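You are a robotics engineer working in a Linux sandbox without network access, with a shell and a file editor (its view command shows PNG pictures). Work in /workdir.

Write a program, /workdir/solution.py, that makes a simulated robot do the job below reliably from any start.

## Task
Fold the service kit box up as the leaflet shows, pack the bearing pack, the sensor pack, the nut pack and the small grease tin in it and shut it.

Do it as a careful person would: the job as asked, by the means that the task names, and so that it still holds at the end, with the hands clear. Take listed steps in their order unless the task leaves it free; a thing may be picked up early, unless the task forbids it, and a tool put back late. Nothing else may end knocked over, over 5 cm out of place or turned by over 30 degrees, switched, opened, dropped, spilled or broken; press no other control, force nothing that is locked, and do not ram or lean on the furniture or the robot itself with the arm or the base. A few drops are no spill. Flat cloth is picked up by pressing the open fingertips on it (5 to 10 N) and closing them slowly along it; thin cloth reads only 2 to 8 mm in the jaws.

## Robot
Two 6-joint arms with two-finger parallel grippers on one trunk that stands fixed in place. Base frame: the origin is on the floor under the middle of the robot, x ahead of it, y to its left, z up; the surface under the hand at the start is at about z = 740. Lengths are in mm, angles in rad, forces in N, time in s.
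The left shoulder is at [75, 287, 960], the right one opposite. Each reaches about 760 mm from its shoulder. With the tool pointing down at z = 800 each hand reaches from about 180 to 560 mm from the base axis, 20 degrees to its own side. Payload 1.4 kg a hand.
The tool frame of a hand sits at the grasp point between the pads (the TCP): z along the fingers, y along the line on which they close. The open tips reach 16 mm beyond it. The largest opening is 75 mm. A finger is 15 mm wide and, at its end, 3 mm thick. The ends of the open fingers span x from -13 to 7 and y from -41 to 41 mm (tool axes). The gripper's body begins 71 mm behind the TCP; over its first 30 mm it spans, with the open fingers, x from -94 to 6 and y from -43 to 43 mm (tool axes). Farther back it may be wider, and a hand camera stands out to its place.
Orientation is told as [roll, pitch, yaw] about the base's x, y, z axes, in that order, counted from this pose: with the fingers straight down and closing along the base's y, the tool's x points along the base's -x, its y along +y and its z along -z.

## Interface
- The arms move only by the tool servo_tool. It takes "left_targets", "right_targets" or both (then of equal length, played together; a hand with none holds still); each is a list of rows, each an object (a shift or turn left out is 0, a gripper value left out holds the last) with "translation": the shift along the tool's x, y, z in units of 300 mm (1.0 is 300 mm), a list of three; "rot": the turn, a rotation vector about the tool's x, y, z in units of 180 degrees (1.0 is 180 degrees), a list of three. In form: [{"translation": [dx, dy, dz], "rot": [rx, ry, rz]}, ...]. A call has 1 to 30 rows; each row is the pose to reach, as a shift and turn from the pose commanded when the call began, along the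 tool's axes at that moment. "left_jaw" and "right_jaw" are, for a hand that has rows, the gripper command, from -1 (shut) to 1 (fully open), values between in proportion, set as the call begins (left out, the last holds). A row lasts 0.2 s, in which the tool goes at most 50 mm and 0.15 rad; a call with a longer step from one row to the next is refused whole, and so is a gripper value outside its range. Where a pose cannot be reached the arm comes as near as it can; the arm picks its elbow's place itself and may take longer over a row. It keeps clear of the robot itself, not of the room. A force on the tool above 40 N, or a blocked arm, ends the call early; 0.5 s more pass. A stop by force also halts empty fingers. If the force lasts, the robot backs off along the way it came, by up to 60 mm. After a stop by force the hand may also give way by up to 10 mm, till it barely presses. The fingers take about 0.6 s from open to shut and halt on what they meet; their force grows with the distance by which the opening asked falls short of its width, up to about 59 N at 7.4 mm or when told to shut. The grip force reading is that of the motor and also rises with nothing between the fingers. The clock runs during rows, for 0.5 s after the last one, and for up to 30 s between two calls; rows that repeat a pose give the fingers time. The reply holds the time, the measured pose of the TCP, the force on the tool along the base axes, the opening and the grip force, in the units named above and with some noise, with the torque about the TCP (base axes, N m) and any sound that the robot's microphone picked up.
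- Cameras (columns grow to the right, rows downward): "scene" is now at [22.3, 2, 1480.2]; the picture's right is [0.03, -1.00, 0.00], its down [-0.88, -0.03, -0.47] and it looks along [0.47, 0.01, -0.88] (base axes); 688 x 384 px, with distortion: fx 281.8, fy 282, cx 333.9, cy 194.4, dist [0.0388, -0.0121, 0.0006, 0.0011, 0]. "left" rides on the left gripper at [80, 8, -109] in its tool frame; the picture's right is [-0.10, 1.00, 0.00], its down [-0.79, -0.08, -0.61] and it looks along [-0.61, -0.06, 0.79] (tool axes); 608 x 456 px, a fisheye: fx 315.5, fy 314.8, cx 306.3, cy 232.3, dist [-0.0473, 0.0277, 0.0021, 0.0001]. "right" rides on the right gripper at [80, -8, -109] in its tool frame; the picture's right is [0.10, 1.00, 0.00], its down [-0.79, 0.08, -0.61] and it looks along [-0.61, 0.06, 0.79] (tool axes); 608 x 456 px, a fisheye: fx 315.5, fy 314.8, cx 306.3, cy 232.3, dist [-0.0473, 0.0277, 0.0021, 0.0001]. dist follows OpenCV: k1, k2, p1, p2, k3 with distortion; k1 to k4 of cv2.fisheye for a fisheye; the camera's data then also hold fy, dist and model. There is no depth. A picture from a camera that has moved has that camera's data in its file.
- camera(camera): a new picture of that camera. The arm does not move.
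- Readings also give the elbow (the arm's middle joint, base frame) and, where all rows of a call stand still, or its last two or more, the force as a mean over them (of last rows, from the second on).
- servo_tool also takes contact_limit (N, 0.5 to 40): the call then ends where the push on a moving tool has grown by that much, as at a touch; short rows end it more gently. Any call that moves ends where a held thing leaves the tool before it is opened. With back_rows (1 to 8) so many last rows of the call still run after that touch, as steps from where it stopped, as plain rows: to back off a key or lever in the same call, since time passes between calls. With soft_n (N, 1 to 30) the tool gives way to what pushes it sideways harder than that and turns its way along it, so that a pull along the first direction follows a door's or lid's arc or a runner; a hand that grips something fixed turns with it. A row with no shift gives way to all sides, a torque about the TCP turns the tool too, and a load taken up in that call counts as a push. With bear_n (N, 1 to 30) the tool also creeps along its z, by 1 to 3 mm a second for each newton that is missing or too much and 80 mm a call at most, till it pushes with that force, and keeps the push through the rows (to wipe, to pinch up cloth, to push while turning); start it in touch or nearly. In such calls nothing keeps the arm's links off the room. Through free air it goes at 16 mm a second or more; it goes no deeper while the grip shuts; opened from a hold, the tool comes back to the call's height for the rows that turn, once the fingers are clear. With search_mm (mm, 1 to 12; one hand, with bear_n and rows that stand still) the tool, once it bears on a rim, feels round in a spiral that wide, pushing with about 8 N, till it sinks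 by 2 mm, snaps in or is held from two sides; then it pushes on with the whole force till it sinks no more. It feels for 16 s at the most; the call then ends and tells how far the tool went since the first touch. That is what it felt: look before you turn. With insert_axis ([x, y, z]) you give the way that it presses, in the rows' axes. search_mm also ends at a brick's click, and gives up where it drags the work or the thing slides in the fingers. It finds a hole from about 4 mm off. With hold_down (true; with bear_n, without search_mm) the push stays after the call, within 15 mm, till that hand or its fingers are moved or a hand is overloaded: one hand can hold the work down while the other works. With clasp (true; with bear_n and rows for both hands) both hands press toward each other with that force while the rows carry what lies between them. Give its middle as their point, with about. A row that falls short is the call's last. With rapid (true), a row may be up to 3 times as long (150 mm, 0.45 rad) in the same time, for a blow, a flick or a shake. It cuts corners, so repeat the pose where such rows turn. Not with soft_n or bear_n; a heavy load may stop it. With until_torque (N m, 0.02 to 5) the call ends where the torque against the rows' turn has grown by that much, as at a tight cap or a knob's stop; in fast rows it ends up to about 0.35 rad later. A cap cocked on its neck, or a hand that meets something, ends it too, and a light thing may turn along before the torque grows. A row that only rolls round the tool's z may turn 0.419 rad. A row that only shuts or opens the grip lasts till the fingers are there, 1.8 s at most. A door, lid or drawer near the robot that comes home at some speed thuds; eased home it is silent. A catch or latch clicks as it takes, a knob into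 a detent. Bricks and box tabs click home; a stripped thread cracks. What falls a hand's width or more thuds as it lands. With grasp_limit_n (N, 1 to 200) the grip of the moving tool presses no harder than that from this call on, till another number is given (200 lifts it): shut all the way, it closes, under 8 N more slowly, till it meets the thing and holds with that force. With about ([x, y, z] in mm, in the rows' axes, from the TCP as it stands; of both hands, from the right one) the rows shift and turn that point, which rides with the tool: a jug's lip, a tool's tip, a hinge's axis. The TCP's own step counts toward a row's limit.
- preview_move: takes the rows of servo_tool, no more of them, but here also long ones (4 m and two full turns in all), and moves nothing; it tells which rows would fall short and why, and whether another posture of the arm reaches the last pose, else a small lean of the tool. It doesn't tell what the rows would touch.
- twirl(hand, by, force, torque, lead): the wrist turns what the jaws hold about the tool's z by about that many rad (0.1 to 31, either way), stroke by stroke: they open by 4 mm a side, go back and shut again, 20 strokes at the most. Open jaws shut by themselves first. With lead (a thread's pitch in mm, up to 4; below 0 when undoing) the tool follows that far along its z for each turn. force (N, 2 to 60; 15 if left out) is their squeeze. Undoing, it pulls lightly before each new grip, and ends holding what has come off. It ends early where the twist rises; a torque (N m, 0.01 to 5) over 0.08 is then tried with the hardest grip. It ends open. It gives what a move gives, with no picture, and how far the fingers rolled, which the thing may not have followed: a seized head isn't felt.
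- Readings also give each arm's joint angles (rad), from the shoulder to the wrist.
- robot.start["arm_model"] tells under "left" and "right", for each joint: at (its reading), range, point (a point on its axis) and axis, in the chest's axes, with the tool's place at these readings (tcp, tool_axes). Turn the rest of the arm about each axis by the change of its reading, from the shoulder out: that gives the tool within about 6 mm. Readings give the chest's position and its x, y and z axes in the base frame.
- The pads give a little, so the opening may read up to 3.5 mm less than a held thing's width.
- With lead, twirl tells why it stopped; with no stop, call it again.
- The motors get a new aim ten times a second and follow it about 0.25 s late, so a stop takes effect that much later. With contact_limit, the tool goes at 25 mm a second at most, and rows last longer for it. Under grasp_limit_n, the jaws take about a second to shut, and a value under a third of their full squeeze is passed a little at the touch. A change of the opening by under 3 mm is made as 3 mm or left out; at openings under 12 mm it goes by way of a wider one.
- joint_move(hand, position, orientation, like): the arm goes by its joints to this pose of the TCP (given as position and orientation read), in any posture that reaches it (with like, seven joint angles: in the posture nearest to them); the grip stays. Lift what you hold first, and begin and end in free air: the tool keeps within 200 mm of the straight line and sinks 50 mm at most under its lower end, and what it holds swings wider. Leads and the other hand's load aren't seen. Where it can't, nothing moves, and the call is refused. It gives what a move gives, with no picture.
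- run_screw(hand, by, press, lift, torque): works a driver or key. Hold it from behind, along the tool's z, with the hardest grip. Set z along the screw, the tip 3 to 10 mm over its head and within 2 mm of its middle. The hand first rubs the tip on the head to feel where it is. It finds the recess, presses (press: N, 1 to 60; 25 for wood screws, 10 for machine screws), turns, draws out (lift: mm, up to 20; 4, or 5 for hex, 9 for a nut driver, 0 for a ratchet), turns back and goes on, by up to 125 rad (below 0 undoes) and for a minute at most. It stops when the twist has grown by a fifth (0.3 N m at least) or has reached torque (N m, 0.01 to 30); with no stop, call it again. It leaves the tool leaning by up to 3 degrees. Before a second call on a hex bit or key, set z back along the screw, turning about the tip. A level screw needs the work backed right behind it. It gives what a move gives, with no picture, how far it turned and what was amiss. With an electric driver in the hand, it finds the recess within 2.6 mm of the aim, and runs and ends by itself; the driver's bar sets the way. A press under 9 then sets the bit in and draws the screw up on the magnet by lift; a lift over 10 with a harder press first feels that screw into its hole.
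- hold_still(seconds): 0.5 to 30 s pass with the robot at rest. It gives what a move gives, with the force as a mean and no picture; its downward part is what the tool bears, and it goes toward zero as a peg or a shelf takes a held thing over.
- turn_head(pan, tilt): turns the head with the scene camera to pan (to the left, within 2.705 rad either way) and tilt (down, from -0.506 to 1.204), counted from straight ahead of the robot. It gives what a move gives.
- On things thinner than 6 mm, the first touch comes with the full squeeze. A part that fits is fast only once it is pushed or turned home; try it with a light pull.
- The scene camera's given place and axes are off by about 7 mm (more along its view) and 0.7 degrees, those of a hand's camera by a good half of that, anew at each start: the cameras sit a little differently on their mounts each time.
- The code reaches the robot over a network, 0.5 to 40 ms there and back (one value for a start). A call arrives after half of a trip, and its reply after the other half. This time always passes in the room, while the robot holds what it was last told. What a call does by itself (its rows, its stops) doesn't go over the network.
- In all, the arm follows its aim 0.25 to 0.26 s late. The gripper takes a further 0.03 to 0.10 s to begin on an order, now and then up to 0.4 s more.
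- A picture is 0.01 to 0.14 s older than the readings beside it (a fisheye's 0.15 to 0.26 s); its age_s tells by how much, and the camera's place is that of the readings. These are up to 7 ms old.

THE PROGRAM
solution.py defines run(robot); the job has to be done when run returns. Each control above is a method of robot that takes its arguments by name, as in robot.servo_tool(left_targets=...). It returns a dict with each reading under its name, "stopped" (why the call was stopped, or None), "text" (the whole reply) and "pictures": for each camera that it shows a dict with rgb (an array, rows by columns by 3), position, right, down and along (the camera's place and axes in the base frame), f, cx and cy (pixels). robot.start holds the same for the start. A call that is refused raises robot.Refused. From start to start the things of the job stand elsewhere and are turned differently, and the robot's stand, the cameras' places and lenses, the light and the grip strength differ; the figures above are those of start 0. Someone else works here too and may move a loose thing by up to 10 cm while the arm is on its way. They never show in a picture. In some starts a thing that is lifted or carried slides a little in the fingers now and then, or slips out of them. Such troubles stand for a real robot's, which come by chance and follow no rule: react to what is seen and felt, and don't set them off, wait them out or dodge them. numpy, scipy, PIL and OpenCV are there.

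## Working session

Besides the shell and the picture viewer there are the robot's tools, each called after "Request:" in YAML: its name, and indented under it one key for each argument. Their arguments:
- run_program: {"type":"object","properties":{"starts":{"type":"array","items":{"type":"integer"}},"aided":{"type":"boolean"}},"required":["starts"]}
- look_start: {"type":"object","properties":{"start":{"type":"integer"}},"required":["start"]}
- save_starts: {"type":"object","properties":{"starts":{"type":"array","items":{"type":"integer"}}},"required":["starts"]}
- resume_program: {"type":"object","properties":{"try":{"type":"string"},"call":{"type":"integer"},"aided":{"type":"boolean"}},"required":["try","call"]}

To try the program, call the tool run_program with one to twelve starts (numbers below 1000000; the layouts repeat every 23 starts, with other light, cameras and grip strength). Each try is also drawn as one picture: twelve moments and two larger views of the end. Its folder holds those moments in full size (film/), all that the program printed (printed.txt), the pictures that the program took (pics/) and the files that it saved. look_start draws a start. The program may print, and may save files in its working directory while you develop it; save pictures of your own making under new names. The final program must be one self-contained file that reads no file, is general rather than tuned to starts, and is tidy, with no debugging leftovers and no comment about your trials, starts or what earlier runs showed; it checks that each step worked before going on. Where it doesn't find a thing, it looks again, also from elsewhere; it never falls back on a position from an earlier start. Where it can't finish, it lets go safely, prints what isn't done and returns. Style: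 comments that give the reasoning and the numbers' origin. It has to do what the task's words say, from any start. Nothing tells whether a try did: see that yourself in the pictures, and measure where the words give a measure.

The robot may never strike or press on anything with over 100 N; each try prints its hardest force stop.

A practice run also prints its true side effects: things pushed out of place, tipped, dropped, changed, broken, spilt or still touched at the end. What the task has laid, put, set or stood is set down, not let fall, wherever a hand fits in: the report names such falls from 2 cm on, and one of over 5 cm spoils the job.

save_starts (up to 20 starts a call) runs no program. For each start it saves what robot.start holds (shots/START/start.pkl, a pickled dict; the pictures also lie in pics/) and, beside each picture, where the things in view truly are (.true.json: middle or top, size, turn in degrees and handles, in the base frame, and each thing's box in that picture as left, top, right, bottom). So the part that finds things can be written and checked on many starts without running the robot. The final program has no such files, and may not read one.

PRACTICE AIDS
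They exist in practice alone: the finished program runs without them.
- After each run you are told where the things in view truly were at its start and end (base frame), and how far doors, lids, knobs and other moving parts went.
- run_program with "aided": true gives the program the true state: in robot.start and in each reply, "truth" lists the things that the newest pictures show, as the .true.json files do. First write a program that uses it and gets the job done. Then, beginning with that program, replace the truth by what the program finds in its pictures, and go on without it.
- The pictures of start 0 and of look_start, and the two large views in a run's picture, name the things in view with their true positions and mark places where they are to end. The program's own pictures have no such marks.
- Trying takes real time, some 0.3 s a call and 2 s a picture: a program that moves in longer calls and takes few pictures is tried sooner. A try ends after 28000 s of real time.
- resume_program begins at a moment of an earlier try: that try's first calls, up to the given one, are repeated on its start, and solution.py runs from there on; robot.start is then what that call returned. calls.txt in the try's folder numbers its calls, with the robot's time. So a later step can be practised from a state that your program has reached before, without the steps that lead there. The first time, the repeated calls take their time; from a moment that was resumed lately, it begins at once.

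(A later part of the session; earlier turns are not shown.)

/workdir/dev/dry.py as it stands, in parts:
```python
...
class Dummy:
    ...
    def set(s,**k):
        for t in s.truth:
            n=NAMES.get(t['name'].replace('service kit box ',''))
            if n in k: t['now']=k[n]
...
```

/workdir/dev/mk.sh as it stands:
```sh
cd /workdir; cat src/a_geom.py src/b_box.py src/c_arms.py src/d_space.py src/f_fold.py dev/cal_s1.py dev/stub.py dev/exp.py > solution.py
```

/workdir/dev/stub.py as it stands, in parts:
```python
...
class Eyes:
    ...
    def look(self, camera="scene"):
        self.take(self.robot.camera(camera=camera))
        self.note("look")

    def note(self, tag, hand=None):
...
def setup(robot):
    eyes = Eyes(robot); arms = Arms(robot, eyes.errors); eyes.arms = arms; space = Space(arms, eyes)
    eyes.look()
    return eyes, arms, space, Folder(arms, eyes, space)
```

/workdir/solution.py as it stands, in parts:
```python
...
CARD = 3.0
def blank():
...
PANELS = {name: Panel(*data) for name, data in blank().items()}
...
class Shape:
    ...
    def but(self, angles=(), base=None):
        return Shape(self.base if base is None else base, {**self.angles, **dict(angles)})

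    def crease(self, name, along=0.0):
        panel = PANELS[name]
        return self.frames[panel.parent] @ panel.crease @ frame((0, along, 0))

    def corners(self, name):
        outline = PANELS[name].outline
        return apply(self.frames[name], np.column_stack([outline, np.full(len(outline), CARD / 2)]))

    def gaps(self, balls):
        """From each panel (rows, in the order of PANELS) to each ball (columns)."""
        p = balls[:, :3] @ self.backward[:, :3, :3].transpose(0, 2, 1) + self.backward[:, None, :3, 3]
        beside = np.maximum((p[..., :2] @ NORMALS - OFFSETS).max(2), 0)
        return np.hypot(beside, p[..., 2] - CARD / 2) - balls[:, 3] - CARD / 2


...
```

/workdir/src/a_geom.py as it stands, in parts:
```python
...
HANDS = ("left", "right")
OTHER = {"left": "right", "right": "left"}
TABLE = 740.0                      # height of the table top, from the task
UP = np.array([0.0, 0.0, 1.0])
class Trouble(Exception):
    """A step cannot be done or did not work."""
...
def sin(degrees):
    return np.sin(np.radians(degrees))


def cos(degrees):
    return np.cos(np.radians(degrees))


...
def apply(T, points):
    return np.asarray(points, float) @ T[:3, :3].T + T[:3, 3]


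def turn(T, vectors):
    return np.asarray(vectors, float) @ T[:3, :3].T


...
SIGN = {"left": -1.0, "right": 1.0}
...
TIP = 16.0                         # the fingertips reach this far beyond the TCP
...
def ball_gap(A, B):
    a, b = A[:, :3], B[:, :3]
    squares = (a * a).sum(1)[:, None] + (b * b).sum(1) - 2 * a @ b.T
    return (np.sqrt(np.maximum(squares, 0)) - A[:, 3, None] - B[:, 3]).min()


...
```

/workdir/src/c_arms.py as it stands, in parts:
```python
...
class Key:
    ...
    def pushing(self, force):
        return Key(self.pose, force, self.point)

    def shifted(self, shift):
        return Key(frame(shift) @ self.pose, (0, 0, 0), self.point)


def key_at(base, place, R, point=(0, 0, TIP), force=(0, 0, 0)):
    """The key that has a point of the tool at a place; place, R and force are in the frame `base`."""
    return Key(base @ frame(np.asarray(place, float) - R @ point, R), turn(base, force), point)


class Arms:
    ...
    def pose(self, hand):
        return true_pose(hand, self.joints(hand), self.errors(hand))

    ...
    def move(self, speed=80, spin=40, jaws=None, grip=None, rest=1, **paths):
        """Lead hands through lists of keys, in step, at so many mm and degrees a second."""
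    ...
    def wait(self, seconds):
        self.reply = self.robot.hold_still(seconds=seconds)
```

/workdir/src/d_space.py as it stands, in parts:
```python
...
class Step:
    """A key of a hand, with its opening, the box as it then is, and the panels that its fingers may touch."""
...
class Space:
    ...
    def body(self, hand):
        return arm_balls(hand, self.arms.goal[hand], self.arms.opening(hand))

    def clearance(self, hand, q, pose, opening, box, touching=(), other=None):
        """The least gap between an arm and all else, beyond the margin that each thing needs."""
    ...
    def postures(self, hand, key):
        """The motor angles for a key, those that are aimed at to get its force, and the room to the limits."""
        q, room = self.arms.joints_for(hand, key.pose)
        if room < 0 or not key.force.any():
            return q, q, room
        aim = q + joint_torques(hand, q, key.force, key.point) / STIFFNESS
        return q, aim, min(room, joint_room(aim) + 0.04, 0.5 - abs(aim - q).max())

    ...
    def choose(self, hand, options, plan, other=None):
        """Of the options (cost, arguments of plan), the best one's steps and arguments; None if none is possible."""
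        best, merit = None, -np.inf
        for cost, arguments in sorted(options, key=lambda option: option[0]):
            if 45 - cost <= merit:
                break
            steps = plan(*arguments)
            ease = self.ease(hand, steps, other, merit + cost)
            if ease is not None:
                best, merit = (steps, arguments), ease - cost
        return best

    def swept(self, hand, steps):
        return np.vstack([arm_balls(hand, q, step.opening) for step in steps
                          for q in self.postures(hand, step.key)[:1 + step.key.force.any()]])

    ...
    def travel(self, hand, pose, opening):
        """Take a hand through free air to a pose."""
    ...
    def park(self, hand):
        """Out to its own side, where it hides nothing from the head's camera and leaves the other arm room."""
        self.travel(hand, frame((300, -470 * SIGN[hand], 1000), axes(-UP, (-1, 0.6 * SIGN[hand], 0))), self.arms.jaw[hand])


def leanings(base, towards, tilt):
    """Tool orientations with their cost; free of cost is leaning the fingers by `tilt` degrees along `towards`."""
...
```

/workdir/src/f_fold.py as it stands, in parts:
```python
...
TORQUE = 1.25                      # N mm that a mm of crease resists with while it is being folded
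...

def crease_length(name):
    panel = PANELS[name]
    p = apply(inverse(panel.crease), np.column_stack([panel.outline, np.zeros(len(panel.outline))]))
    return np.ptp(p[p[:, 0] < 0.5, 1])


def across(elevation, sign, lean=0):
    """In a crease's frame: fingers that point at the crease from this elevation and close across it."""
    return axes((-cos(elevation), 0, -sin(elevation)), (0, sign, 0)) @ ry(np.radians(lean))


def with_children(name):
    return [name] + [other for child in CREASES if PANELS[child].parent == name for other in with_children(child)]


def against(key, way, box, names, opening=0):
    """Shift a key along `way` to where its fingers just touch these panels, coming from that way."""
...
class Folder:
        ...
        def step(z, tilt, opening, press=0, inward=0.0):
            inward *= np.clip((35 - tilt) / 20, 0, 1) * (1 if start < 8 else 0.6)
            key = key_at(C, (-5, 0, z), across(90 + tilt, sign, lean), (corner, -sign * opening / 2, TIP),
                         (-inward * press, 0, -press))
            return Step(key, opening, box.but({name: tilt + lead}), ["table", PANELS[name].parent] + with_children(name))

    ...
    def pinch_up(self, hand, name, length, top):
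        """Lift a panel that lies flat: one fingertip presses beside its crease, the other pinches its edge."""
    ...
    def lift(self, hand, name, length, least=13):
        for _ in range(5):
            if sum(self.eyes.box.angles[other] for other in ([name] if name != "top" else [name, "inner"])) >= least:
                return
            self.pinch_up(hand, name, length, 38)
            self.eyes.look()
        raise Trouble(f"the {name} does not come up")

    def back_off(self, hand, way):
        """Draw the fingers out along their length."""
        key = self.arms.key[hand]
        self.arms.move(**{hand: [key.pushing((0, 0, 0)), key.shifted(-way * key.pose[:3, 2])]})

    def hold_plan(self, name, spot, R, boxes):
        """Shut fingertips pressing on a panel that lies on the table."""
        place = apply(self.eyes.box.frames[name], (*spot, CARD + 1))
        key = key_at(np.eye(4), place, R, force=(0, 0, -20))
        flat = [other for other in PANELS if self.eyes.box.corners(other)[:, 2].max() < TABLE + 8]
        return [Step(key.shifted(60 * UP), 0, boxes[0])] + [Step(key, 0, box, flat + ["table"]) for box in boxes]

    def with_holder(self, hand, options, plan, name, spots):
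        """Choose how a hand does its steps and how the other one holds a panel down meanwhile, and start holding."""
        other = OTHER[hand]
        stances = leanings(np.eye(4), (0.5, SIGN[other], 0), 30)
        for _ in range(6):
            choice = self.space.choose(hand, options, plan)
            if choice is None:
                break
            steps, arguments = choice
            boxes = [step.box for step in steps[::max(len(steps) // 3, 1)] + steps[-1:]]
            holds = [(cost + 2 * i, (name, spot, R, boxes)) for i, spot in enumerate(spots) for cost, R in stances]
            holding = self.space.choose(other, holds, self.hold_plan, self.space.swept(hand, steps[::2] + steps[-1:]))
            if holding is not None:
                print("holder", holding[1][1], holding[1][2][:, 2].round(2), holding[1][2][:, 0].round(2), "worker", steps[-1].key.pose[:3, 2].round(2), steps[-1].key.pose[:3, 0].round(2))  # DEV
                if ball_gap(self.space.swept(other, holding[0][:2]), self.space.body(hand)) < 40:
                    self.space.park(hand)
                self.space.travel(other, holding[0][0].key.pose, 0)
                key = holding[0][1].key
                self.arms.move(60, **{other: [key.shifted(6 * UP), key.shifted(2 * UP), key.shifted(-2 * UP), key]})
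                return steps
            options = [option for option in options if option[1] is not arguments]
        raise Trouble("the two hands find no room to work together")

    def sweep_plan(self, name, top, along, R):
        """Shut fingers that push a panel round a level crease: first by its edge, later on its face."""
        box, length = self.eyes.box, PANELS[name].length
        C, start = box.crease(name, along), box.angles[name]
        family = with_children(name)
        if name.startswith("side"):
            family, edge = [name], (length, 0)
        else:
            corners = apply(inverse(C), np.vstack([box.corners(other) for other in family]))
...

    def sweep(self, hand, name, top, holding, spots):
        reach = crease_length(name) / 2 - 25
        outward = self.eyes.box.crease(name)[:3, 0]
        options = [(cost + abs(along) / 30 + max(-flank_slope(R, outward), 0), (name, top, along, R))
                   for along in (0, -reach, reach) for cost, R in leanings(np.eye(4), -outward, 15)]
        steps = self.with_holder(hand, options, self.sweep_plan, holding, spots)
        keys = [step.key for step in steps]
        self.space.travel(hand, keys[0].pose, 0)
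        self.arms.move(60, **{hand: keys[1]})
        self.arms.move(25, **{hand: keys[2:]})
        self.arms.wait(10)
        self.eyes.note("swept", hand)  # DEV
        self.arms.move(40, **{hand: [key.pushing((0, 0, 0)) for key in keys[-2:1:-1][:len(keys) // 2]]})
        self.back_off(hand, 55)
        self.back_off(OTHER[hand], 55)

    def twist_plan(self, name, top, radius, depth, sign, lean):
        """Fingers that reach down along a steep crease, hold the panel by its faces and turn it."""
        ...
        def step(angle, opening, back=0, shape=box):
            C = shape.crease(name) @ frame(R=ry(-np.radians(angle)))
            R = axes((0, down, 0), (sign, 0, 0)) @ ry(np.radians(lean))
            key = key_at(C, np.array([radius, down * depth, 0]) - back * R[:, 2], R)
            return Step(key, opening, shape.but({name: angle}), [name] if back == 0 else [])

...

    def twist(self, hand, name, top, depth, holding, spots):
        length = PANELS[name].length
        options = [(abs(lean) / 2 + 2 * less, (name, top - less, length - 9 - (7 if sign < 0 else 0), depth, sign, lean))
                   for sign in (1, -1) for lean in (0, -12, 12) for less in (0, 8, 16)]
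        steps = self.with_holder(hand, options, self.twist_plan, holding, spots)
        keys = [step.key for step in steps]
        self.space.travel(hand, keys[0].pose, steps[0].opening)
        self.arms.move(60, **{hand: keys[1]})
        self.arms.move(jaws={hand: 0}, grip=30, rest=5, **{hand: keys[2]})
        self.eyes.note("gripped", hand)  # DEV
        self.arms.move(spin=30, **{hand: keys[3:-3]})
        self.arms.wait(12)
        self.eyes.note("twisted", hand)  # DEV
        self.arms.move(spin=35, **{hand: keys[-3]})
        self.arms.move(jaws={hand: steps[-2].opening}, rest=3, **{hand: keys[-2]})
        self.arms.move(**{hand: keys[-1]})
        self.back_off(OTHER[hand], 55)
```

View /workdir/start0/pics/000_scene.png

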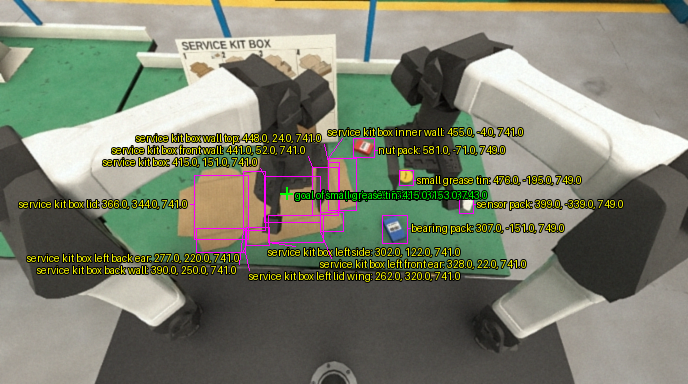

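```bash
cd /workdir/dev && cat > t.py <<'E'
from dry import *
d=Dummy();eyes,arms,space,f=setup(d);t=time.time()
d.set(**{'side-':80,'side+':80,'back ear-':88,'back ear+':88});eyes.look();space.park("right")
for hand in HANDS:
  for name in ("front ear-","front ear+","back ear-","back ear+"):
    d.set(**{'back ear-':0,'back ear+':0});eyes.look()
    for sign in (1,-1):
      o=[]
      for lean in (0,-12,12,-24,24):
        st=f.twist_plan(name,145,58.6-9-(7 if sign<0 else 0),4,sign,lean)
        rooms=[space.postures(hand,s.key)[2] for s in st]
        cl=[space.clearance(hand,space.postures(hand,s.key)[0],s.key.pose,s.opening,s.box,s.touching) for s in st]
        o.append(f"{lean}: {min(rooms):.2f}@{np.argmin(rooms)} {min(cl):.0f}@{np.argmin(cl)}")
      print(hand,name,sign,' | '.join(o))
E
python3 t.py | grep -v look
```

```text
left front ear- 1 0: -0.91@4 2@8 | -12: -0.92@4 7@8 | 12: -0.91@4 -10@11 | -24: -0.94@4 8@0 | 24: -0.91@4 -36@9
left front ear- -1 0: 0.48@8 2@9 | -12: 0.37@8 -32@11 | 12: 0.27@4 8@0 | -24: 0.24@8 -54@11 | 24: -0.43@4 9@0
left front ear+ 1 0: -0.64@0 2@8 | -12: -1.00@0 7@8 | 12: -1.00@11 -4@8 | -24: -1.45@0 12@8 | 24: -1.53@11 -10@7
left front ear+ -1 0: -1.10@0 11@8 | -12: -1.05@7 7@8 | 12: -1.45@0 15@8 | -24: -1.25@7 2@8 | 24: -1.82@0 15@8
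left back ear- 1 0: -1.06@7 2@8 | -12: -1.06@7 7@8 | 12: -1.07@7 -4@8 | -24: -1.06@7 12@8 | 24: -1.08@7 -31@9
left back ear- -1 0: 0.27@0 8@9 | -12: 0.04@0 -27@11 | 12: 0.42@1 15@8 | -24: -0.23@0 -53@11 | 24: 0.34@7 15@8
left back ear+ 1 0: 0.14@0 2@8 | -12: 0.23@0 7@8 | 12: -0.55@11 -4@8 | -24: 0.28@0 12@8 | 24: -1.15@11 -10@7
left back ear+ -1 0: -1.07@5 11@8 | -12: -1.08@5 7@8 | 12: -1.07@5 15@8 | -24: -1.08@5 2@8 | 24: -1.06@5 15@8
right front ear- 1 0: -1.01@8 2@8 | -12: -1.01@8 5@0 | 12: -1.01@8 -16@11 | -24: -1.01@8 5@0 | 24: -1.02@8 -38@11
right front ear- -1 0: -0.47@0 -10@9 | -12: -0.59@0 -40@11 | 12: -0.35@1 -5@0 | -24: -0.71@0 -55@11 | 24: -0.40@8 -3@0
right front ear+ 1 0: -0.35@0 2@8 | -12: 0.24@8 7@8 | 12: -0.81@11 -4@8 | -24: 0.01@8 12@8 | 24: -1.38@11 -10@7
right front ear+ -1 0: -1.01@4 11@8 | -12: -1.00@4 7@8 | 12: -1.02@4 15@8 | -24: -1.09@11 2@8 | 24: -1.03@4 15@8
right back ear- 1 0: -1.04@3 2@8 | -12: -1.25@3 -0@0 | 12: -1.05@3 -5@11 | -24: -1.77@3 -18@0 | 24: -1.06@3 -30@11
right back ear- -1 0: -0.73@3 -1@9 | -12: -0.01@8 -33@11 | 12: -1.25@3 -16@0 | -24: -0.13@8 -58@11 | 24: -1.75@0 -26@0
right back ear+ 1 0: -1.45@0 2@8 | -12: -1.96@0 7@8 | 12: -1.64@11 -4@8 | -24: -2.47@0 12@8 | 24: -2.00@11 -10@7
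right back ear+ -1 0: -1.98@0 11@8 | -12: -1.51@0 7@8 | 12: -2.43@0 15@8 | -24: -1.94@8 2@8 | 24: -2.90@0 14@4
```

```bash
cd /workdir && python3 - <<'E'
import re
s=open('src/f_fold.py').read()
old=s[s.index("    def with_holder("):s.index("    def sweep_plan(")]
new='''    def with_holder(self, options, plan, name, spots):
        """Choose a hand and its steps, and how the other one holds a panel down meanwhile; start holding."""
        options = {hand: list(options) for hand in HANDS}
        choices = {hand: self.space.choose(hand, options[hand], plan) for hand in HANDS}
        for _ in range(8):
            hand = max(HANDS, key=lambda hand: choices[hand][2] if choices[hand] else -np.inf)
            if choices[hand] is None:
                break
            other, (steps, arguments, _) = OTHER[hand], choices[hand]
            boxes = [step.box for step in steps[::max(len(steps) // 3, 1)] + steps[-1:]]
            holds = [(cost + 2 * i, (name, spot, R, boxes)) for i, spot in enumerate(spots)
                     for cost, R in leanings(np.eye(4), (0.5, SIGN[other], 0), 30)]
            holding = self.space.choose(other, holds, self.hold_plan, self.space.swept(hand, steps[::2] + steps[-1:]))
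            if holding is not None:
                print("holder", other, holding[1][1], holding[1][2][:, 2].round(2), holding[1][2][:, 0].round(2), "worker", steps[-1].key.pose[:3, 2].round(2), steps[-1].key.pose[:3, 0].round(2), choices[hand][2])  # DEV
                if ball_gap(self.space.swept(other, holding[0][:2]), self.space.body(hand)) < 40:
                    self.space.park(hand)
                self.space.travel(other, holding[0][0].key.pose, 0)
                key = holding[0][1].key
                self.arms.move(60, **{other: [key.shifted(6 * UP), key.shifted(2 * UP), key.shifted(-2 * UP), key]})
                return hand, steps
            options[hand] = [option for option in options[hand] if option[1] is not arguments]
            choices[hand] = self.space.choose(hand, options[hand], plan)
        raise Trouble("the two hands find no room to work together")

'''
s=s.replace(old,new)
s=s.replace("def sweep(self, hand, name, top, holding, spots)","def sweep(self, name, top, holding, spots)").replace("steps = self.with_holder(hand, options, self.sweep_plan","hand, steps = self.with_holder(options, self.sweep_plan")
s=s.replace("def twist(self, hand, name,","def twist(self, name,").replace("steps = self.with_holder(hand, options, self.twist_plan","hand, steps = self.with_holder(options, self.twist_plan")
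s=s.replace("for lean in (0, -12, 12) for less","for lean in (0, -12, 12, -24, 24) for less")
open('src/f_fold.py','w').write(s)
s=open('src/d_space.py').read()
s=s.replace("best, merit = (steps, arguments), ease - cost","merit = ease - cost\n                best = steps, arguments, merit").replace("the best one's steps and arguments;","the best one's steps, arguments and merit;")
open('src/d_space.py','w').write(s)
E
cat > dev/exp.py <<'E'
def run(robot):
    eyes, arms, space, f = setup(robot)
    spots = [(0, -20), (0, 40), (0, -100), (0, 160)]
    f.sweep("side+", 130, "floor", spots); eyes.look()
    for n in ("back ear-", "back ear+", "front ear-", "front ear+"):
        f.twist(n, 150, 4, "floor", spots); eyes.look()
E
sh dev/mk.sh; cd dev; cat > t.py <<'E'
from dry import *
d=Dummy();eyes,arms,space,f=setup(d);t=time.time()
spots = [(0, -20), (0, 40), (0, -100), (0, 160)]
d.set(**{'side-':80,'side+':19});eyes.look();space.park("right")
f.sweep("side+", 130, "floor", spots);print(time.time()-t)
d.set(**{'side-':80,'side+':80});eyes.look();space.park("right")
for n in ("back ear-", "back ear+", "front ear-", "front ear+"):
    f.twist(n, 150, 4,"floor", spots);d.set(**{n:88}); eyes.look();print(time.time()-t)
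E
python3 t.py | grep -v "look\|twisted\|gripped"
```

```text
holder right (0, -100) [ 0.2  0.4 -0.9] [-1.   0.1 -0.2] worker [ 0.1 -0.2 -1. ] [-1.  -0.  -0.1] 11.897284871967038
swept t=30 box [389.0, 69.0, 741.0] -3.0 0 | s-=80 s+=19 | l [35.7 53.4 21.8] want [72.5 48.2 33.9] rot [ 2.   7.3 -0.5] F [-0.3 -1.  -0.7] w 0.0 0.1
4.566418886184692
holder right (0, -100) [ 0.2  0.4 -0.9] [-0.8  0.7  0.1] worker [ 0.2 -0.  -1. ] [-1.  -0.  -0.2] 30.238871382366714
5.027945280075073
holder right (0, -100) [ 0.2  0.4 -0.9] [-0.8  0.7  0.1] worker [ 0.2 -0.  -1. ] [-1.   0.1 -0.2] 21.09775300722606
5.474936008453369Traceback (most recent call last):
  File "/workdir/dev/t.py", line 8, in <module>
    f.twist(n, 150, 4,"floor", spots);d.set(**{n:88}); eyes.look();print(time.time()-t)
    ~~~~~~~^^^^^^^^^^^^^^^^^^^^^^^^^^
  File "<string>", line 832, in twist
  File "<string>", line 760, in with_holder
Trouble: the two hands find no room to work together
```

```bash
cd /workdir && python3 - <<'E'
s=open('src/f_fold.py').read()
s=s.replace("def hold_plan(self, name, spot, R, boxes):","def hold_plan(self, spot, R, boxes):").replace("apply(self.eyes.box.frames[name], (*spot, CARD + 1))","apply(self.eyes.box.base, (*spot, CARD + 1))")
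s=s.replace("def with_holder(self, options, plan, name, spots):","def with_holder(self, options, plan):")
s=s.replace("""            holds = [(cost + 2 * i, (name, spot, R, boxes)) for i, spot in enumerate(spots)
                     for cost, R in leanings(np.eye(4), (0.5, SIGN[other], 0), 30)]
""","""            holds = [(cost + extra, (spot, R, boxes)) for name, extra, spot in HOLDING_SPOTS
                     if all(box.lies_flat(name) for box in boxes)
                     for cost, R in leanings(np.eye(4), (0.5, SIGN[other], 0), 30)]
""")
s=s.replace("flat = [other for other in PANELS if self.eyes.box.corners(other)[:, 2].max() < TABLE + 8]","flat = [name for name in PANELS if boxes[0].lies_flat(name)]")
s=s.replace("def sweep(self, name, top, holding, spots)","def sweep(self, name, top)").replace("self.sweep_plan, holding, spots)","self.sweep_plan)")
s=s.replace("def twist(self, name, top, depth, holding, spots)","def twist(self, name, top, depth)").replace("self.twist_plan, holding, spots)","self.twist_plan)")
s=s.replace("def crease_length(name):",'''# Where a hand may hold the blank down: panel, cost (the nearer to the floor the better), place in the flat blank.
HOLDING_SPOTS = [(name, cost, (x, y)) for name, cost, y in (("floor", 0, -35), ("floor", 0, 35), ("front", 2, -102), ("back", 2, 102),
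                                                            ("inner", 6, -158), ("lid", 6, 170)) for x in (0, -50, 50)]


def crease_length(name):''',1).replace("seconds\n\n\n# Where","seconds\n\n# Where")
s=s.replace("holding[1][1], holding[1][2][:, 2].round(2), holding[1][2][:, 0].round(2)","holding[1][0], holding[1][1][:, 2].round(2), holding[1][1][:, 0].round(2)")
open('src/f_fold.py','w').write(s)
s=open('src/b_box.py').read()
s=s.replace("    def gaps(self, balls):","""    def lies_flat(self, name):
        return self.corners(name)[:, 2].max() < TABLE + 8

    def gaps(self, balls):""")
open('src/b_box.py','w').write(s)
E
sed -i 's/, "floor", spots//; s/,"floor", spots//; /spots = /d' dev/exp.py dev/t.py; sh dev/mk.sh; cd dev; python3 t.py | grep -v "look\|twisted\|gripped"
```

```text
holder right (0, -102) [ 0.2  0.4 -0.9] [-1.   0.1 -0.2] worker [ 0.1 -0.2 -1. ] [-1.  -0.  -0.1] 11.897284871967038
swept t=30 box [389.0, 69.0, 741.0] -3.0 0 | s-=80 s+=19 | l [35.7 53.4 21.8] want [72.5 48.2 33.9] rot [ 2.   7.3 -0.5] F [-0.3 -1.  -0.7] w 0.0 0.1
4.72416877746582
holder right (50, -102) [ 0.2  0.4 -0.9] [-0.8  0.7  0.1] worker [ 0.2 -0.  -1. ] [-1.  -0.  -0.2] 30.238871382366714
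5.342231273651123
holder right (0, -102) [ 0.2  0.4 -0.9] [-0.8  0.7  0.1] worker [ 0.2 -0.  -1. ] [-1.   0.1 -0.2] 21.09775300722606
6.0155909061431885
holder right (50, -158) [-0.3  0.6 -0.7] [-0.8 -0.6 -0.1] worker [ 0.2 -0.  -1. ] [-1.   0.1 -0.2] 26.123032620877723
10.877454996109009
holder left (0, 170) [ 0.2 -0.4 -0.9] [ 0.1  0.9 -0.4] worker [ 0.  0. -1.] [-1.  -0.1 -0. ] 11.04113221473186
11.84214448928833
```

Request:
resume_program:
  try: "037_start1"
  call: 33
  aided: true

```text
start 1: the program ran to its end; ended at 324 s after 60 calls; force stops 0; side effects: none; picture: runs/038_start1/film.png
truly, at the start (base frame, mm): service kit box middle [389.0, 69.0, 741.0], turned -3.0 degrees; bearing pack middle [422.0, -259.0, 749.0], turned 171.0 degrees; service kit box inside top [389.0, 71.0, 743.0], turned -3.0 degrees; sensor pack middle [522.0, -142.0, 749.0], turned 13.0 degrees; nut pack middle [259.0, -225.0, 749.0], turned 166.0 degrees; small grease tin middle [281.0, -153.0, 749.0], turned -7.0 degrees; service kit box left side middle [272.0, 75.0, 741.0], turned to 0.0 degrees (shut 90.0, open 0.0); service kit box left front ear middle [267.0, -28.0, 741.0], turned to -0.0 degrees (shut 90.0, open 0.0); service kit box left back ear middle [277.0, 176.0, 741.0], turned to 0.0 degrees (shut 90.0, open 0.0); service kit box front wall middle [384.0, -33.0, 741.0], turned to -0.0 degrees (shut 90.0, open 0.0); service kit box wall top middle [383.0, -62.0, 741.0], turned to -0.0 degrees (shut 90.0, open 0.0); service kit box back wall middle [394.0, 171.0, 741.0], turned to -0.0 degrees (shut 90.0, open 0.0); service kit box inner wall middle [382.0, -90.0, 741.0], turned to -0.0 degrees (shut 90.0, open 0.0); service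 kit box left lid wing middle [292.0, 276.0, 741.0], turned to 0.0 degrees (shut 90.0, open 0.0); service kit box right side middle [506.0, 64.0, 741.0], turned to 0.0 degrees (shut 90.0, open 0.0); service kit box right front ear middle [501.0, -39.0, 741.0], turned to -0.0 degrees (shut 90.0, open 0.0)
truly, at the end (base frame, mm): service kit box middle [388.0, 67.0, 742.0], turned -1.0 degrees; bearing pack middle [422.0, -259.0, 749.0], turned 171.0 degrees; service kit box inside top [388.0, 69.0, 743.0], turned -1.0 degrees; sensor pack middle [522.0, -142.0, 749.0], turned 13.0 degrees; nut pack middle [259.0, -225.0, 749.0], turned 166.0 degrees; small grease tin middle [281.0, -153.0, 749.0], turned -7.0 degrees; service kit box right front ear middle [453.0, -12.0, 771.0], turned to 81.3 degrees (shut 90.0, open 0.0); service kit box right back ear middle [458.0, 140.0, 771.0], turned to 86.9 degrees (shut 90.0, open 0.0); service kit box back wall middle [391.0, 169.0, 742.0], turned to -0.0 degrees (shut 90.0, open 0.0); service kit box lid middle [393.0, 266.0, 741.0], turned to 0.0 degrees (shut 90.0, open 0.0); service kit box front wall middle [385.0, -35.0, 742.0], turned to 0.0 degrees (shut 90.0, open 0.0); service kit box right lid wing middle [500.0, 267.0, 742.0], turned to 0.0 degrees (shut 90.0, open 0.0); service kit box wall top middle [385.0, -64.0, 742.0], turned to -0.1 degrees (shut 90.0, open 0.0); service kit box right side middle [484.0, 65.0, 767.0], turned to 80.6 degrees (shut 90.0, open 0.0); service kit box left front ear middle [319.0, -6.0, 772.0], turned to 86.7 degrees (shut 90.0, open 0.0); service kit box inner wall middle [384.0, -92.0, 742.0], turned to 0.1 degrees (shut 90.0, open 0.0)
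truly, parts that move: service kit box left side turns from 90 (shut) to 0 (open) degrees: 0 at the start, 0 to 86.5 on the way, 80.3 at the end; service kit box left front ear turns from 90 (shut) to 0 (open) degrees: -0 at the start, -2.2 to 149.5 on the way, 86.7 at the end; service kit box left back ear turns from 90 (shut) to 0 (open) degrees: 0 at the start, -1.2 to 150 on the way, 87.7 at the end; service kit box front wall turns from 90 (shut) to 0 (open) degrees: -0 at the start, -1 to 0.7 on the way, 0 at the end; service kit box wall top turns from 90 (shut) to 0 (open) degrees: -0 at the start, -0.1 to 0.2 on the way, -0.1 at the end; service kit box back wall turns from 90 (shut) to 0 (open) degrees: -0 at the start, -1.1 to 0.3 on the way, -0 at the end; service kit box inner wall turns from 90 (shut) to 0 (open) degrees: -0 at the start, -0 to 0.6 on the way, 0.1 at the end; service kit box left lid wing turns from 90 (shut) to 0 (open) degrees: 0 at the start, 0 to 0 on the way, 0 at the end
2.0 0 | s-=80 s+=19
holder right (0, -102) [ 0.2  0.4 -0.9] [-1.   0.1 -0.2] worker [ 0.1 -0.2 -1. ] [-1.  -0.  -0.1] 12.007658306681506
swept t=150 box [389.0, 67.0, 741.0] -2.0 0 | s-=80 s+=136 | l [61.7 47.6 34.8] want [72.5 48.2 33.9] rot [0.1 1.7 0.2] F [ 3.7 -0.4  3.4] w 0.0 18.4
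look t=157 box [389.0, 67.0, 742.0] -2.0 0 | s-=80 s+=80
holder right (0, -158) [ 0.2  0.4 -0.9] [-0.8  0.7  0.1] worker [-0. -0. -1.] [-1. -0.  0.] 29.775094997714326
gripped t=170 box [388.0, 67.0, 742.0] -2.0 0 | s-=86 s+=80 | l [-92.3 113.8  24.1] want [-93.  115.8  22.9] rot [-0.2 -0.3  0.2] F [ 0.1 -0.2  0.7] w 2.2 31.3
twisted t=189 box [388.0, 67.0, 742.0] -2.0 1 | s-=86 s+=80 be-=150 | l [-73.5  38.3  27.2] want [-71.8  36.3  24.4] rot [ 0.4 -0.   0.4] F [0.2 0.6 0.1] w 2.2 31.5
look t=197 box [388.0, 67.0, 742.0] -2.0 0 | s-=81 s+=80 be-=88
holder right (0, -102) [ 0.2  0.4 -0.9] [-0.8  0.7  0.1] worker [ 0.2 -0.  -1. ] [-1.   0.1 -0.2] 22.43783591055734
gripped t=211 box [388.0, 67.0, 742.0] -2.0 0 | s-=81 s+=86 be-=88 | l [ 93.6 122.1  23.5] want [ 94.1 122.8  22.9] rot [ 0.1 -0.3  0.3] F [1.2 1.  0. ] w 2.2 31.1
twisted t=230 box [388.0, 67.0, 742.0] -2.0 0 | s-=81 s+=86 be-=88 be+=150 | l [68.2 30.9 26.1] want [68.3 30.2 24.7] rot [ 0.3 -0.3  0.1] F [-0.6  0.5 -0.4] w 2.2 30.9
look t=238 box [388.0, 67.0, 742.0] -2.0 0 | s-=81 s+=80 be-=88 be+=87
holder right (50, -158) [ 0.   0.7 -0.7] [-0.8 -0.4 -0.4] worker [ 0.2 -0.  -1. ] [-1.   0.1 -0.2] 28.236570629546634
gripped t=257 box [388.0, 67.0, 742.0] -1.0 0 | s-=86 s+=80 fe-=-2 be-=88 be+=87 | l [ -92.6 -116.9   24.8] want [ -93.9 -115.8   22.9] rot [ 0.  -0.2 -0.1] F [-1.9  3.3  0.3] w 2.2 30.8
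twisted t=276 box [388.0, 67.0, 742.0] -1.0 0 | s-=85 s+=80 fe-=150 be-=88 be+=87 | l [-69.6 -34.   28.4] want [-71.8 -36.3  24.4] rot [ 0.3 -0.9  0.4] F [-0.1  0.4  0.1] w 2.2 31.7
look t=284 box [388.0, 67.0, 742.0] -1.0 0 | s-=80 s+=80 fe-=87 be-=88 be+=87
holder left (50, 102) [-0.  -0.5 -0.9] [-1.  0.  0.] worker [ 0.  0. -1.] [-1.  -0.1 -0. ] 10.503744024257543
gripped t=298 box [388.0, 67.0, 742.0] -1.0 0 | s-=80 s+=87 fe-=87 be-=88 be+=87 | r [  93.3 -123.5   25.4] want [  94.1 -122.8   22.9] rot [-0.3 -0.5  0. ] F [ 1.3 -0.7  1. ] w 2.2 31.4
twisted t=316 box [388.0, 67.0, 742.0] -1.0 0 | s-=80 s+=86 fe-=87 fe+=140 be-=88 be+=87 | r [ 62.5 -31.8  27.7] want [ 62.5 -34.1  25.1] rot [ 0.3 -0.8  1.2] F [-1.5 -0.8 -1.3] w 2.4 31.1
look t=324 box [388.0, 67.0, 742.0] -1.0 0 | s-=80 s+=81 fe-=87 fe+=81 be-=88 be+=87
```

```bash
cd /workdir && cat >> src/f_fold.py <<'E'

    def roll_plan(self, along, sign, lean):
        """Open fingers astride the front wall: the leading one rolls the inner wall over, the other backs the front."""
        box = self.eyes.box
        start, top, inner = (box.angles[name] for name in ("front", "top", "inner"))
        C, family = box.crease("front", along), with_children("front")
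        R = C[:3, :3] @ across(90, sign, lean)
        torque, wide = TORQUE * crease_length("top"), 44

        def step(shape, place, force, opening=wide, way=None):
            key = key_at(np.eye(4), apply(C, place), R, (0, sign * (opening / 2 + 1.5), TIP))
            if way is not None:
                key = against(key, turn(C, way), shape, family, opening)
            return Step(key.pushing(turn(C, force)), opening, shape, family)

        def polar(radius, angle):
            return np.array([radius * cos(angle), 0, radius * sin(angle)])

        steps = []
        for angle in np.linspace(start, 90, 3):
            ahead = angle + top + inner
            steps.append(step(box.but({"front": angle}), polar(51, angle) + polar(33, ahead),
                              polar(torque / 95 * (angle - start) / (90 - start + 1), angle + 90), way=(1, 0, 0)))
        steps = [Step(steps[0].key.shifted(turn(C, (10, 0, 40))), wide, box), Step(steps[0].key.shifted(turn(C, (10, 0, 0))), wide, box)] + steps
        for over in np.linspace(top + inner, 100, 5):
            shape = box.but({"front": 90, "top": over / 2, "inner": over / 2})
            steps.append(step(shape, polar(51, 90) + polar(33, 90 + over) + polar(2, over), polar(torque / 36, 180 + over)))
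        for over, place, opening in ((118, (-36, 0, 38), wide), (145, (-26, 0, 22), 26), (180, (-10, 0, 14), 10)):
            shape = box.but({"front": 90, "top": over / 2, "inner": over / 2})
            steps.append(step(shape, place, (0, 0, -torque / 36 * sin(over)), opening))
        return steps + [Step(steps[-1].key.shifted(turn(C, (0, 0, 0))), 30, shape, family), Step(steps[-1].key.shifted(turn(C, (0, 0, 60))), 30, shape)]

    def roll(self):
        options = [(abs(along) / 5 + abs(lean) / 2, (along, sign, lean)) for along in (0, -20, 20) for sign in (1, -1) for lean in (0, -15, 15, -30, 30)]
        hand, steps = self.with_holder(options, self.roll_plan)
        keys = [step.key for step in steps]
        self.space.travel(hand, keys[0].pose, steps[0].opening)
        self.arms.move(60, **{hand: keys[1]})
        for i in range(2, len(steps) - 2):
            self.arms.move(25, jaws={hand: steps[i].opening if i < len(steps) - 3 else 0}, grip=40, rest=3, **{hand: keys[i]})
            self.eyes.note(f"roll {i} {self.arms.reply.get('sound')}", hand)  # DEV
        print(self.arms.reply["text"])  # DEV
        self.arms.wait(3)
        self.arms.move(jaws={hand: 30}, rest=3, **{hand: keys[-2]})
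        self.arms.move(**{hand: keys[-1]})
        self.back_off(OTHER[hand], 55)
E
cat > dev/exp.py <<'E'
def run(robot):
    eyes, arms, space, f = setup(robot)
    space.park("left")
    f.lift("right", "top", 55.2)
    f.sweep("front", 90); eyes.look()
    f.roll(); eyes.look()
E
sh dev/mk.sh; cd dev; cat > t.py <<'E'
from dry import *
d=Dummy();eyes,arms,space,f=setup(d);t=time.time()
d.set(**{'side-':80,'side+':80,"back ear-":88, "back ear+":88, "front ear-":88, "front ear+":81});eyes.look();space.park("left")
f.pinch_up("right","top",55.2,38);d.set(inner=15,top=2);eyes.look()
f.sweep("front", 90);print(time.time()-t)
d.set(front=50);eyes.look()
d.r['text']=''
f.roll();print(time.time()-t)
E
python3 t.py | grep -v "look\|twisted\|gripped" | cut -c1-60,120-
```

```text
pinch ['top', '55.2', '0', '-1', '-15', '38']
held t=32 box [389.0, 69.0, 741.0] -3.0 0 | s-=80 s+=80 fe-=22.6    1.5] rot [ 6.8  2.5 -5.2] F [ 0.2 -0.8 -0.3] w 0.0 0.1
holder left (0, 102) [ 0.2 -0.4 -0.9] [-0.7  0.6 -0.5] worke
swept t=70 box [389.0, 69.0, 741.0] -3.0 0 | s-=80 s+=80 fe-0.  -74.6  77.5] rot [ 3.1 -0.6  0.4] F [ 0.2 -0.8 -0.3] w 0.0 0.1
3.575550079345703
holder left (0, 102) [ 0.2 -0.4 -0.9] [-1.  -0.1 -0.2] worke
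roll 2 None t=88 box [389.0, 69.0, 741.0] -3.0 0 | s-=80 s+=69.6] want [   0.  -183.5   70.9] rot [-0.4  0.2 -0.1] F [ 0.2 -0.8 -0.3] w 44.0 0.1
roll 3 None t=90 box [389.0, 69.0, 741.0] -3.0 0 | s-=80 s+=82.1] want [   0.  -152.2   82.4] rot [ 1.2 -0.1 -0.1] F [ 0.2 -0.8 -0.3] w 44.0 0.1
roll 4 None t=93 box [389.0, 69.0, 741.0] -3.0 0 | s-=80 s+=83.4] want [   0.  -118.5   84.1] rot [ 2.9 -0.4 -0.1] F [ 0.2 -0.8 -0.3] w 44.0 0.1
roll 5 None t=96 box [389.0, 69.0, 741.0] -3.0 0 | s-=80 s+=8] want [  0.  -68.9  84.6] rot [ 7.7 -1.2  0.1] F [ 0.2 -0.8 -0.3] w 44.0 0.1
roll 6 None t=98 box [389.0, 69.0, 741.0] -3.0 0 | s-=80 s+=4] want [  0.  -58.   79.8] rot [ 5.7 -0.6 -0. ] F [ 0.2 -0.8 -0.3] w 44.0 0.1
roll 7 None t=99 box [389.0, 69.0, 741.0] -3.0 0 | s-=80 s+=7] want [  0.  -49.5  71.4] rot [ 2.8  0.1 -0.1] F [ 0.2 -0.8 -0.3] w 44.0 0.1
roll 8 None t=101 box [389.0, 69.0, 741.0] -3.0 0 | s-=80 s+.4] want [  0.  -44.6  60.6] rot [ 0.1  0.4 -0.1] F [ 0.2 -0.8 -0.3] w 44.0 0.1
roll 9 None t=103 box [389.0, 69.0, 741.0] -3.0 0 | s-=80 s+.8] want [  0.  -43.8  48.7] rot [-3.8  1.8 -0. ] F [ 0.2 -0.8 -0.3] w 44.0 0.1
roll 10 None t=104 box [389.0, 69.0, 741.0] -3.0 0 | s-=80 s9.6] want [  0.  -40.6  39.5] rot [-1.4  0.7 -0.1] F [ 0.2 -0.8 -0.3] w 44.0 0.1
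roll 11 None t=106 box [389.0, 69.0, 741.0] -3.0 0 | s-=80 s4.7] want [  0.  -50.6  23.5] rot [-0.9  0.4  0.2] F [ 0.2 -0.8 -0.3] w 26.0 0.1
roll 12 None t=109 box [389.0, 69.0, 741.0] -3.0 0 | s-=80 s7.5] want [  0.  -66.6  15.5] rot [ 0.4 -0.2  0.1] F [ 0.2 -0.8 -0.3] w 0.0 0.1

4.126318693161011
```

```bash
cd /workdir && sed -i 's/(0, sign \* (opening \/ 2 + 1.5), TIP))/(0, -sign * (opening \/ 2 + 1.5), TIP))/' src/f_fold.py && sh dev/mk.sh; cd dev; python3 t.py | grep "roll" | sed 's/box.*want//'|cut -c1-50; tail -3 ../runs/038_start1/calls.txt
```

```text
roll 2 None t=86  [   0.  -136.7   70.9] rot [-0.4
roll 3 None t=89  [   0.  -105.2   82.4] rot [ 1.3
roll 4 None t=91  [  0.  -71.5  84.1] rot [ 2.9 -0
roll 5 None t=93  [  0.  -68.9  84.6] rot [ 6.8 -1
roll 6 None t=95  [ -0.  -58.   79.8] rot [ 4.4 -0
roll 7 None t=96  [  0.  -49.5  71.4] rot [ 1.8 -0
roll 8 None t=98  [  0.  -44.6  60.6] rot [-1.5  0
roll 9 None t=100  [ -0.  -43.8  48.7] rot [-5.2  
roll 10 None t=101  [ -0.  -40.6  39.5] rot [-3.  
roll 11 None t=103  [  0.  -50.6  23.5] rot [-2.1 
roll 12 None t=105  [  0.  -66.6  15.5] rot [ 0.4 
91 321.7 s servo_tool
92 324.2 s servo_tool
93 324.2 s camera
```

Request:
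resume_program:
  try: "038_start1"
  call: 93
  aided: true

```text
start 1: the program ran to its end; ended at 479 s after 54 calls; force stops 0; side effects: kit box inner is still touched; picture: runs/039_start1/film.png
truly, at the start (base frame, mm): service kit box middle [389.0, 69.0, 741.0], turned -3.0 degrees; bearing pack middle [422.0, -259.0, 749.0], turned 171.0 degrees; service kit box inside top [389.0, 71.0, 743.0], turned -3.0 degrees; sensor pack middle [522.0, -142.0, 749.0], turned 13.0 degrees; nut pack middle [259.0, -225.0, 749.0], turned 166.0 degrees; small grease tin middle [281.0, -153.0, 749.0], turned -7.0 degrees; service kit box left side middle [272.0, 75.0, 741.0], turned to 0.0 degrees (shut 90.0, open 0.0); service kit box left front ear middle [267.0, -28.0, 741.0], turned to -0.0 degrees (shut 90.0, open 0.0); service kit box left back ear middle [277.0, 176.0, 741.0], turned to 0.0 degrees (shut 90.0, open 0.0); service kit box front wall middle [384.0, -33.0, 741.0], turned to -0.0 degrees (shut 90.0, open 0.0); service kit box wall top middle [383.0, -62.0, 741.0], turned to -0.0 degrees (shut 90.0, open 0.0); service kit box back wall middle [394.0, 171.0, 741.0], turned to -0.0 degrees (shut 90.0, open 0.0); service kit box inner wall middle [382.0, -90.0, 741.0], turned to -0.0 degrees (shut 90.0, open 0.0); service kit box left lid wing middle [292.0, 276.0, 741.0], turned to 0.0 degrees (shut 90.0, open 0.0); service kit box right side middle [506.0, 64.0, 741.0], turned to 0.0 degrees (shut 90.0, open 0.0); service kit box right front ear middle [501.0, -39.0, 741.0], turned to -0.0 degrees (shut 90.0, open 0.0)
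truly, at the end (base frame, mm): service kit box middle [394.0, 69.0, 742.0], turned -1.0 degrees; bearing pack middle [422.0, -259.0, 749.0], turned 171.0 degrees; service kit box inside top [394.0, 71.0, 743.0], turned -1.0 degrees; sensor pack middle [522.0, -142.0, 749.0], turned 13.0 degrees; nut pack middle [259.0, -225.0, 749.0], turned 166.0 degrees; small grease tin middle [281.0, -153.0, 749.0], turned -7.0 degrees; service kit box inner wall middle [392.0, -8.0, 809.0], turned to 76.1 degrees (shut 90.0, open 0.0); service kit box wall top middle [392.0, -28.0, 792.0], turned to 2.8 degrees (shut 90.0, open 0.0); service kit box front wall middle [392.0, -17.0, 765.0], turned to 68.2 degrees (shut 90.0, open 0.0); service kit box back wall middle [395.0, 171.0, 741.0], turned to -0.0 degrees (shut 90.0, open 0.0); service kit box left back ear middle [328.0, 144.0, 771.0], turned to 87.7 degrees (shut 90.0, open 0.0); service kit box right front ear middle [459.0, -8.0, 771.0], turned to 84.7 degrees (shut 90.0, open 0.0); service kit box lid middle [397.0, 268.0, 741.0], turned to 0.0 degrees (shut 90.0, open 0.0); service kit box left front ear middle [326.0, -4.0, 771.0], turned to 88.5 degrees (shut 90.0, open 0.0); service kit box right back ear middle [462.0, 143.0, 771.0], turned to 86.9 degrees (shut 90.0, open 0.0); service kit box left lid wing middle [290.0, 273.0, 742.0], turned to 0.0 degrees (shut 90.0, open 0.0)
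truly, parts that move: service kit box left side turns from 90 (shut) to 0 (open) degrees: 0 at the start, 0 to 86.5 on the way, 80.2 at the end; service kit box left front ear turns from 90 (shut) to 0 (open) degrees: -0 at the start, -2.2 to 149.5 on the way, 88.5 at the end; service kit box left back ear turns from 90 (shut) to 0 (open) degrees: 0 at the start, -1.2 to 150 on the way, 87.7 at the end; service kit box front wall turns from 90 (shut) to 0 (open) degrees: -0 at the start, -1 to 92.5 on the way, 68.2 at the end; service kit box wall top turns from 90 (shut) to 0 (open) degrees: -0 at the start, -1.8 to 13.4 on the way, 2.8 at the end; service kit box back wall turns from 90 (shut) to 0 (open) degrees: -0 at the start, -1.1 to 2.7 on the way, -0 at the end; service kit box inner wall turns from 90 (shut) to 0 (open) degrees: -0 at the start, -0 to 119.6 on the way, 76.1 at the end; service kit box left lid wing turns from 90 (shut) to 0 (open) degrees: 0 at the start, 0 to 0 on the way, 0 at the end
 2.9 -0.8 -0.2] F [-1.3 -3.   0.7] w 44.3 0.0
roll 6 None t=460 box [394.0, 69.0, 741.0] -1.0 0 | s-=80 s+=79 fe-=102 fe+=100 be-=88 be+=87 f=92 t=10 i=45 | r [  1.9 -44.4  77.9] want [ -0.  -54.2  76.8] rot [ 1.7 -0.3 -0.1] F [-0.2 -3.2  2.3] w 44.3 0.0
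roll 7 None t=462 box [394.0, 69.0, 741.0] -1.0 0 | s-=80 s+=79 fe-=104 fe+=102 be-=88 be+=87 f=92 t=13 i=56 | r [  1.9 -40.3  69.7] want [ -0.  -47.8  68.7] rot [ 1.1 -0.7  0.1] F [-1.  -2.4  4.4] w 44.5 0.1
roll 8 None t=464 box [394.0, 69.0, 741.0] -1.0 0 | s-=80 s+=79 fe-=102 fe+=101 be-=88 be+=87 f=92 t=13 i=74 | r [  2.  -39.8  59.7] want [ -0.  -44.2  59. ] rot [ 0.6 -0.2  0. ] F [-0.7 -0.3  4.9] w 44.5 0.4
roll 9 None t=465 box [394.0, 69.0, 741.0] -1.0 0 | s-=80 s+=79 fe-=99 fe+=98 be-=88 be+=87 f=92 t=13 i=80 | r [  2.  -41.9  55.9] want [ -0.  -43.8  48.7] rot [ 0.6 -0.4 -0. ] F [-0.3  0.3  6.1] w 44.6 0.5
roll 10 None t=467 box [394.0, 69.0, 741.0] -1.0 0 | s-=80 s+=80 fe-=99 fe+=98 be-=88 be+=87 f=92 t=12 i=83 | r [  1.6 -40.   54.8] want [ -0.  -40.6  39.5] rot [ 0.6 -0.3  0. ] F [-0.1 -2.1  7.8] w 44.5 0.0
roll 11 None t=469 box [394.0, 69.0, 741.0] -1.0 0 | s-=80 s+=81 fe-=97 fe+=96 be-=88 be+=87 f=91 t=6 i=94 | r [  1.7 -45.7  52.1] want [  0.  -50.6  23.5] rot [ 1.6 -0.1  0. ] F [-2.  -1.  12.2] w 27.0 8.5
roll 12 None t=470 box [394.0, 69.0, 741.0] -1.0 0 | s-=80 s+=82 fe-=95 fe+=94 be-=88 be+=87 f=91 t=2 i=104 | r [  2.8 -58.9  53.6] want [  0.  -66.6  15.5] rot [ 3.2 -0.3  0.1] F [ 1.6  0.3 10.8] w 17.4 30.3
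time_s: 470.3
left_position: [393.8, 178.1, 756.7]
left_orientation: [-0.143, -0.496, -0.754]
left_contact_force: [1.1, -0.9, 15.7]
left_mean force: [0.55, -1.0, 16.02]
left_torque: [-0.05, -0.01, 0.02]
left_opening: 0.0
left_gripper_force: 27.6
left_joint angles: [0.236, 0.51, 0.0, 2.213, 0.049, 1.204, -0.485]
left_elbow: [205.1, 265.1, 1191.0]
right_position: [392.5, 14.5, 811.7]
right_orientation: [0.119, -0.057, -0.019]
right_contact_force: [1.6, 0.3, 10.8]
right_mean force: [0.0, -1.25, 10.3]
right_torque: [0.19, 0.19, 0.05]
right_opening: 17.4
right_gripper_force: 30.3
right_joint angles: [0.675, 0.867, 0.0, 1.258, 0.895, 1.517, 0.695]
right_elbow: [233.1, -160.9, 1130.9]
right joints allow a turn about the tool's z of: [1.222, -2.793]
chest position: [-0.1, -0.2, 960.1]
chest axes: [[1.0, 0.0, 0.0003], [0.0, 1.0, 0.0002], [-0.0003, -0.0002, 1.0]]
head pan, tilt: [0.044, 1.147]
look t=479 box [394.0, 69.0, 742.0] -1.0 0 | s-=80 s+=82 fe-=88 fe+=85 be-=88 be+=87 f=68 t=3 i=76
```

```bash
cd /workdir && head -16 runs/039_start1/printed.txt | cut -c1-210; ls runs/039_start1/film
```

```text
look t=324 box [388.0, 67.0, 742.0] -1.0 0 | s+=81 fe-=87 fe+=81 be+=87
pinch ['top', '55.2', '0', '-1', '-15', '38']
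held t=357 box [390.0, 65.0, 741.0] -1.0 0 | s-=80 s+=84 fe-=87 fe+=85 be-=88 be+=87 t=-2 i=9 | r [  -6.2 -113.2  -18.3] want [  -0.  -122.5    1.5] rot [ 2.2  1.  -1.2] F [-0.3  3.7 19. ] w 0.0 18.3
look t=361 box [390.0, 66.0, 742.0] -1.0 0 | s-=80 s+=81 fe-=87 fe+=84 be-=88 be+=87 i=9
pinch ['top', '55.2', '0', '-1', '-15', '38']
held t=392 box [391.0, 67.0, 742.0] -1.0 0 | s-=80 s+=85 fe-=87 fe+=89 be-=88 be+=87 t=6 i=46 | r [  -2.9 -127.    -2.7] want [   0.  -122.5    1.6] rot [-1.1  0.4 -0.1] F [-2.4 -2.8 20.7] w 41.6 10.8
look t=396 box [394.0, 69.0, 742.0] -1.0 0 | s-=80 s+=81 fe-=87 fe+=84 be-=88 be+=87 i=23
holder left (0, 102) [ 0.2 -0.4 -0.9] [-0.7  0.6 -0.5] worker [ 0.1  0.2 -1. ] [-0.7  0.7  0.1] 28.522398658795282
swept t=434 box [394.0, 69.0, 741.0] -1.0 0 | s-=80 s+=80 fe-=87 fe+=86 be-=88 be+=87 f=76 t=10 i=47 | r [  4.6 -65.   88.7] want [  0.  -75.   77.3] rot [ 2.  -1.1  0.5] F [-0.9 -1.1  1.6] w 0.0 20.8
look t=441 box [394.0, 69.0, 742.0] -1.0 0 | s-=80 s+=80 fe-=87 fe+=84 be-=88 be+=87 f=42 i=27
holder left (0, 102) [ 0.2 -0.4 -0.9] [-0.7  0.6 -0.5] worker [ 0.  0. -1.] [-1.  0.  0.] 28.133923724629277
roll 2 None t=451 box [394.0, 69.0, 741.0] -1.0 0 | s-=80 s+=80 fe-=87 fe+=84 be-=88 be+=87 f=42 i=27 | r [   3.3 -139.6   70.5] want [  -0.  -139.7   66.9] rot [ 0.  -0.2 -0.1] F [-0.3 -1.5 -0.8] w 44.5 0.1
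roll 3 None t=454 box [394.0, 69.0, 742.0] -1.0 0 | s-=80 s+=80 fe-=87 fe+=84 be-=88 be+=87 f=61 t=4 i=32 | r [   2.7 -101.    86.1] want [  -0.  -102.5   81. ] rot [ 0.6 -0.4 -0.1] F [-1.2 -1.9 -1. ] w 44.5 0.
roll 4 None t=457 box [394.0, 69.0, 742.0] -1.0 0 | s-=80 s+=80 fe-=89 fe+=89 be-=88 be+=87 f=87 t=4 i=33 | r [  2.1 -59.8  88.4] want [ -0.  -67.1  81.6] rot [ 1.4 -0.7  0.2] F [-0.4 -1.8  0.2] w 44.5 0.0
roll 5 None t=458 box [394.0, 69.0, 744.0] -1.0 2 | s-=80 s+=79 fe-=95 fe+=95 be-=88 be+=87 f=91 t=8 i=40 | r [  2.1 -46.4  85.5] want [  0.  -62.7  82.5] rot [ 2.9 -0.8 -0.2] F [-1.3 -3.   0.7] w 44.3 0.0
roll 6 None t=460 box [394.0, 69.0, 741.0] -1.0 0 | s-=80 s+=79 fe-=102 fe+=100 be-=88 be+=87 f=92 t=10 i=45 | r [  1.9 -44.4  77.9] want [ -0.  -54.2  76.8] rot [ 1.7 -0.3 -0.1] F [-0.2 -3.2  2.3] w 44.3 0.0
00_113s.png
01_131s.png
02_160s.png
03_189s.png
04_217s.png
05_264s.png
06_295s.png
07_324s.png
08_361s.png
09_396s.png
10_465s.png
11_479s.png
```

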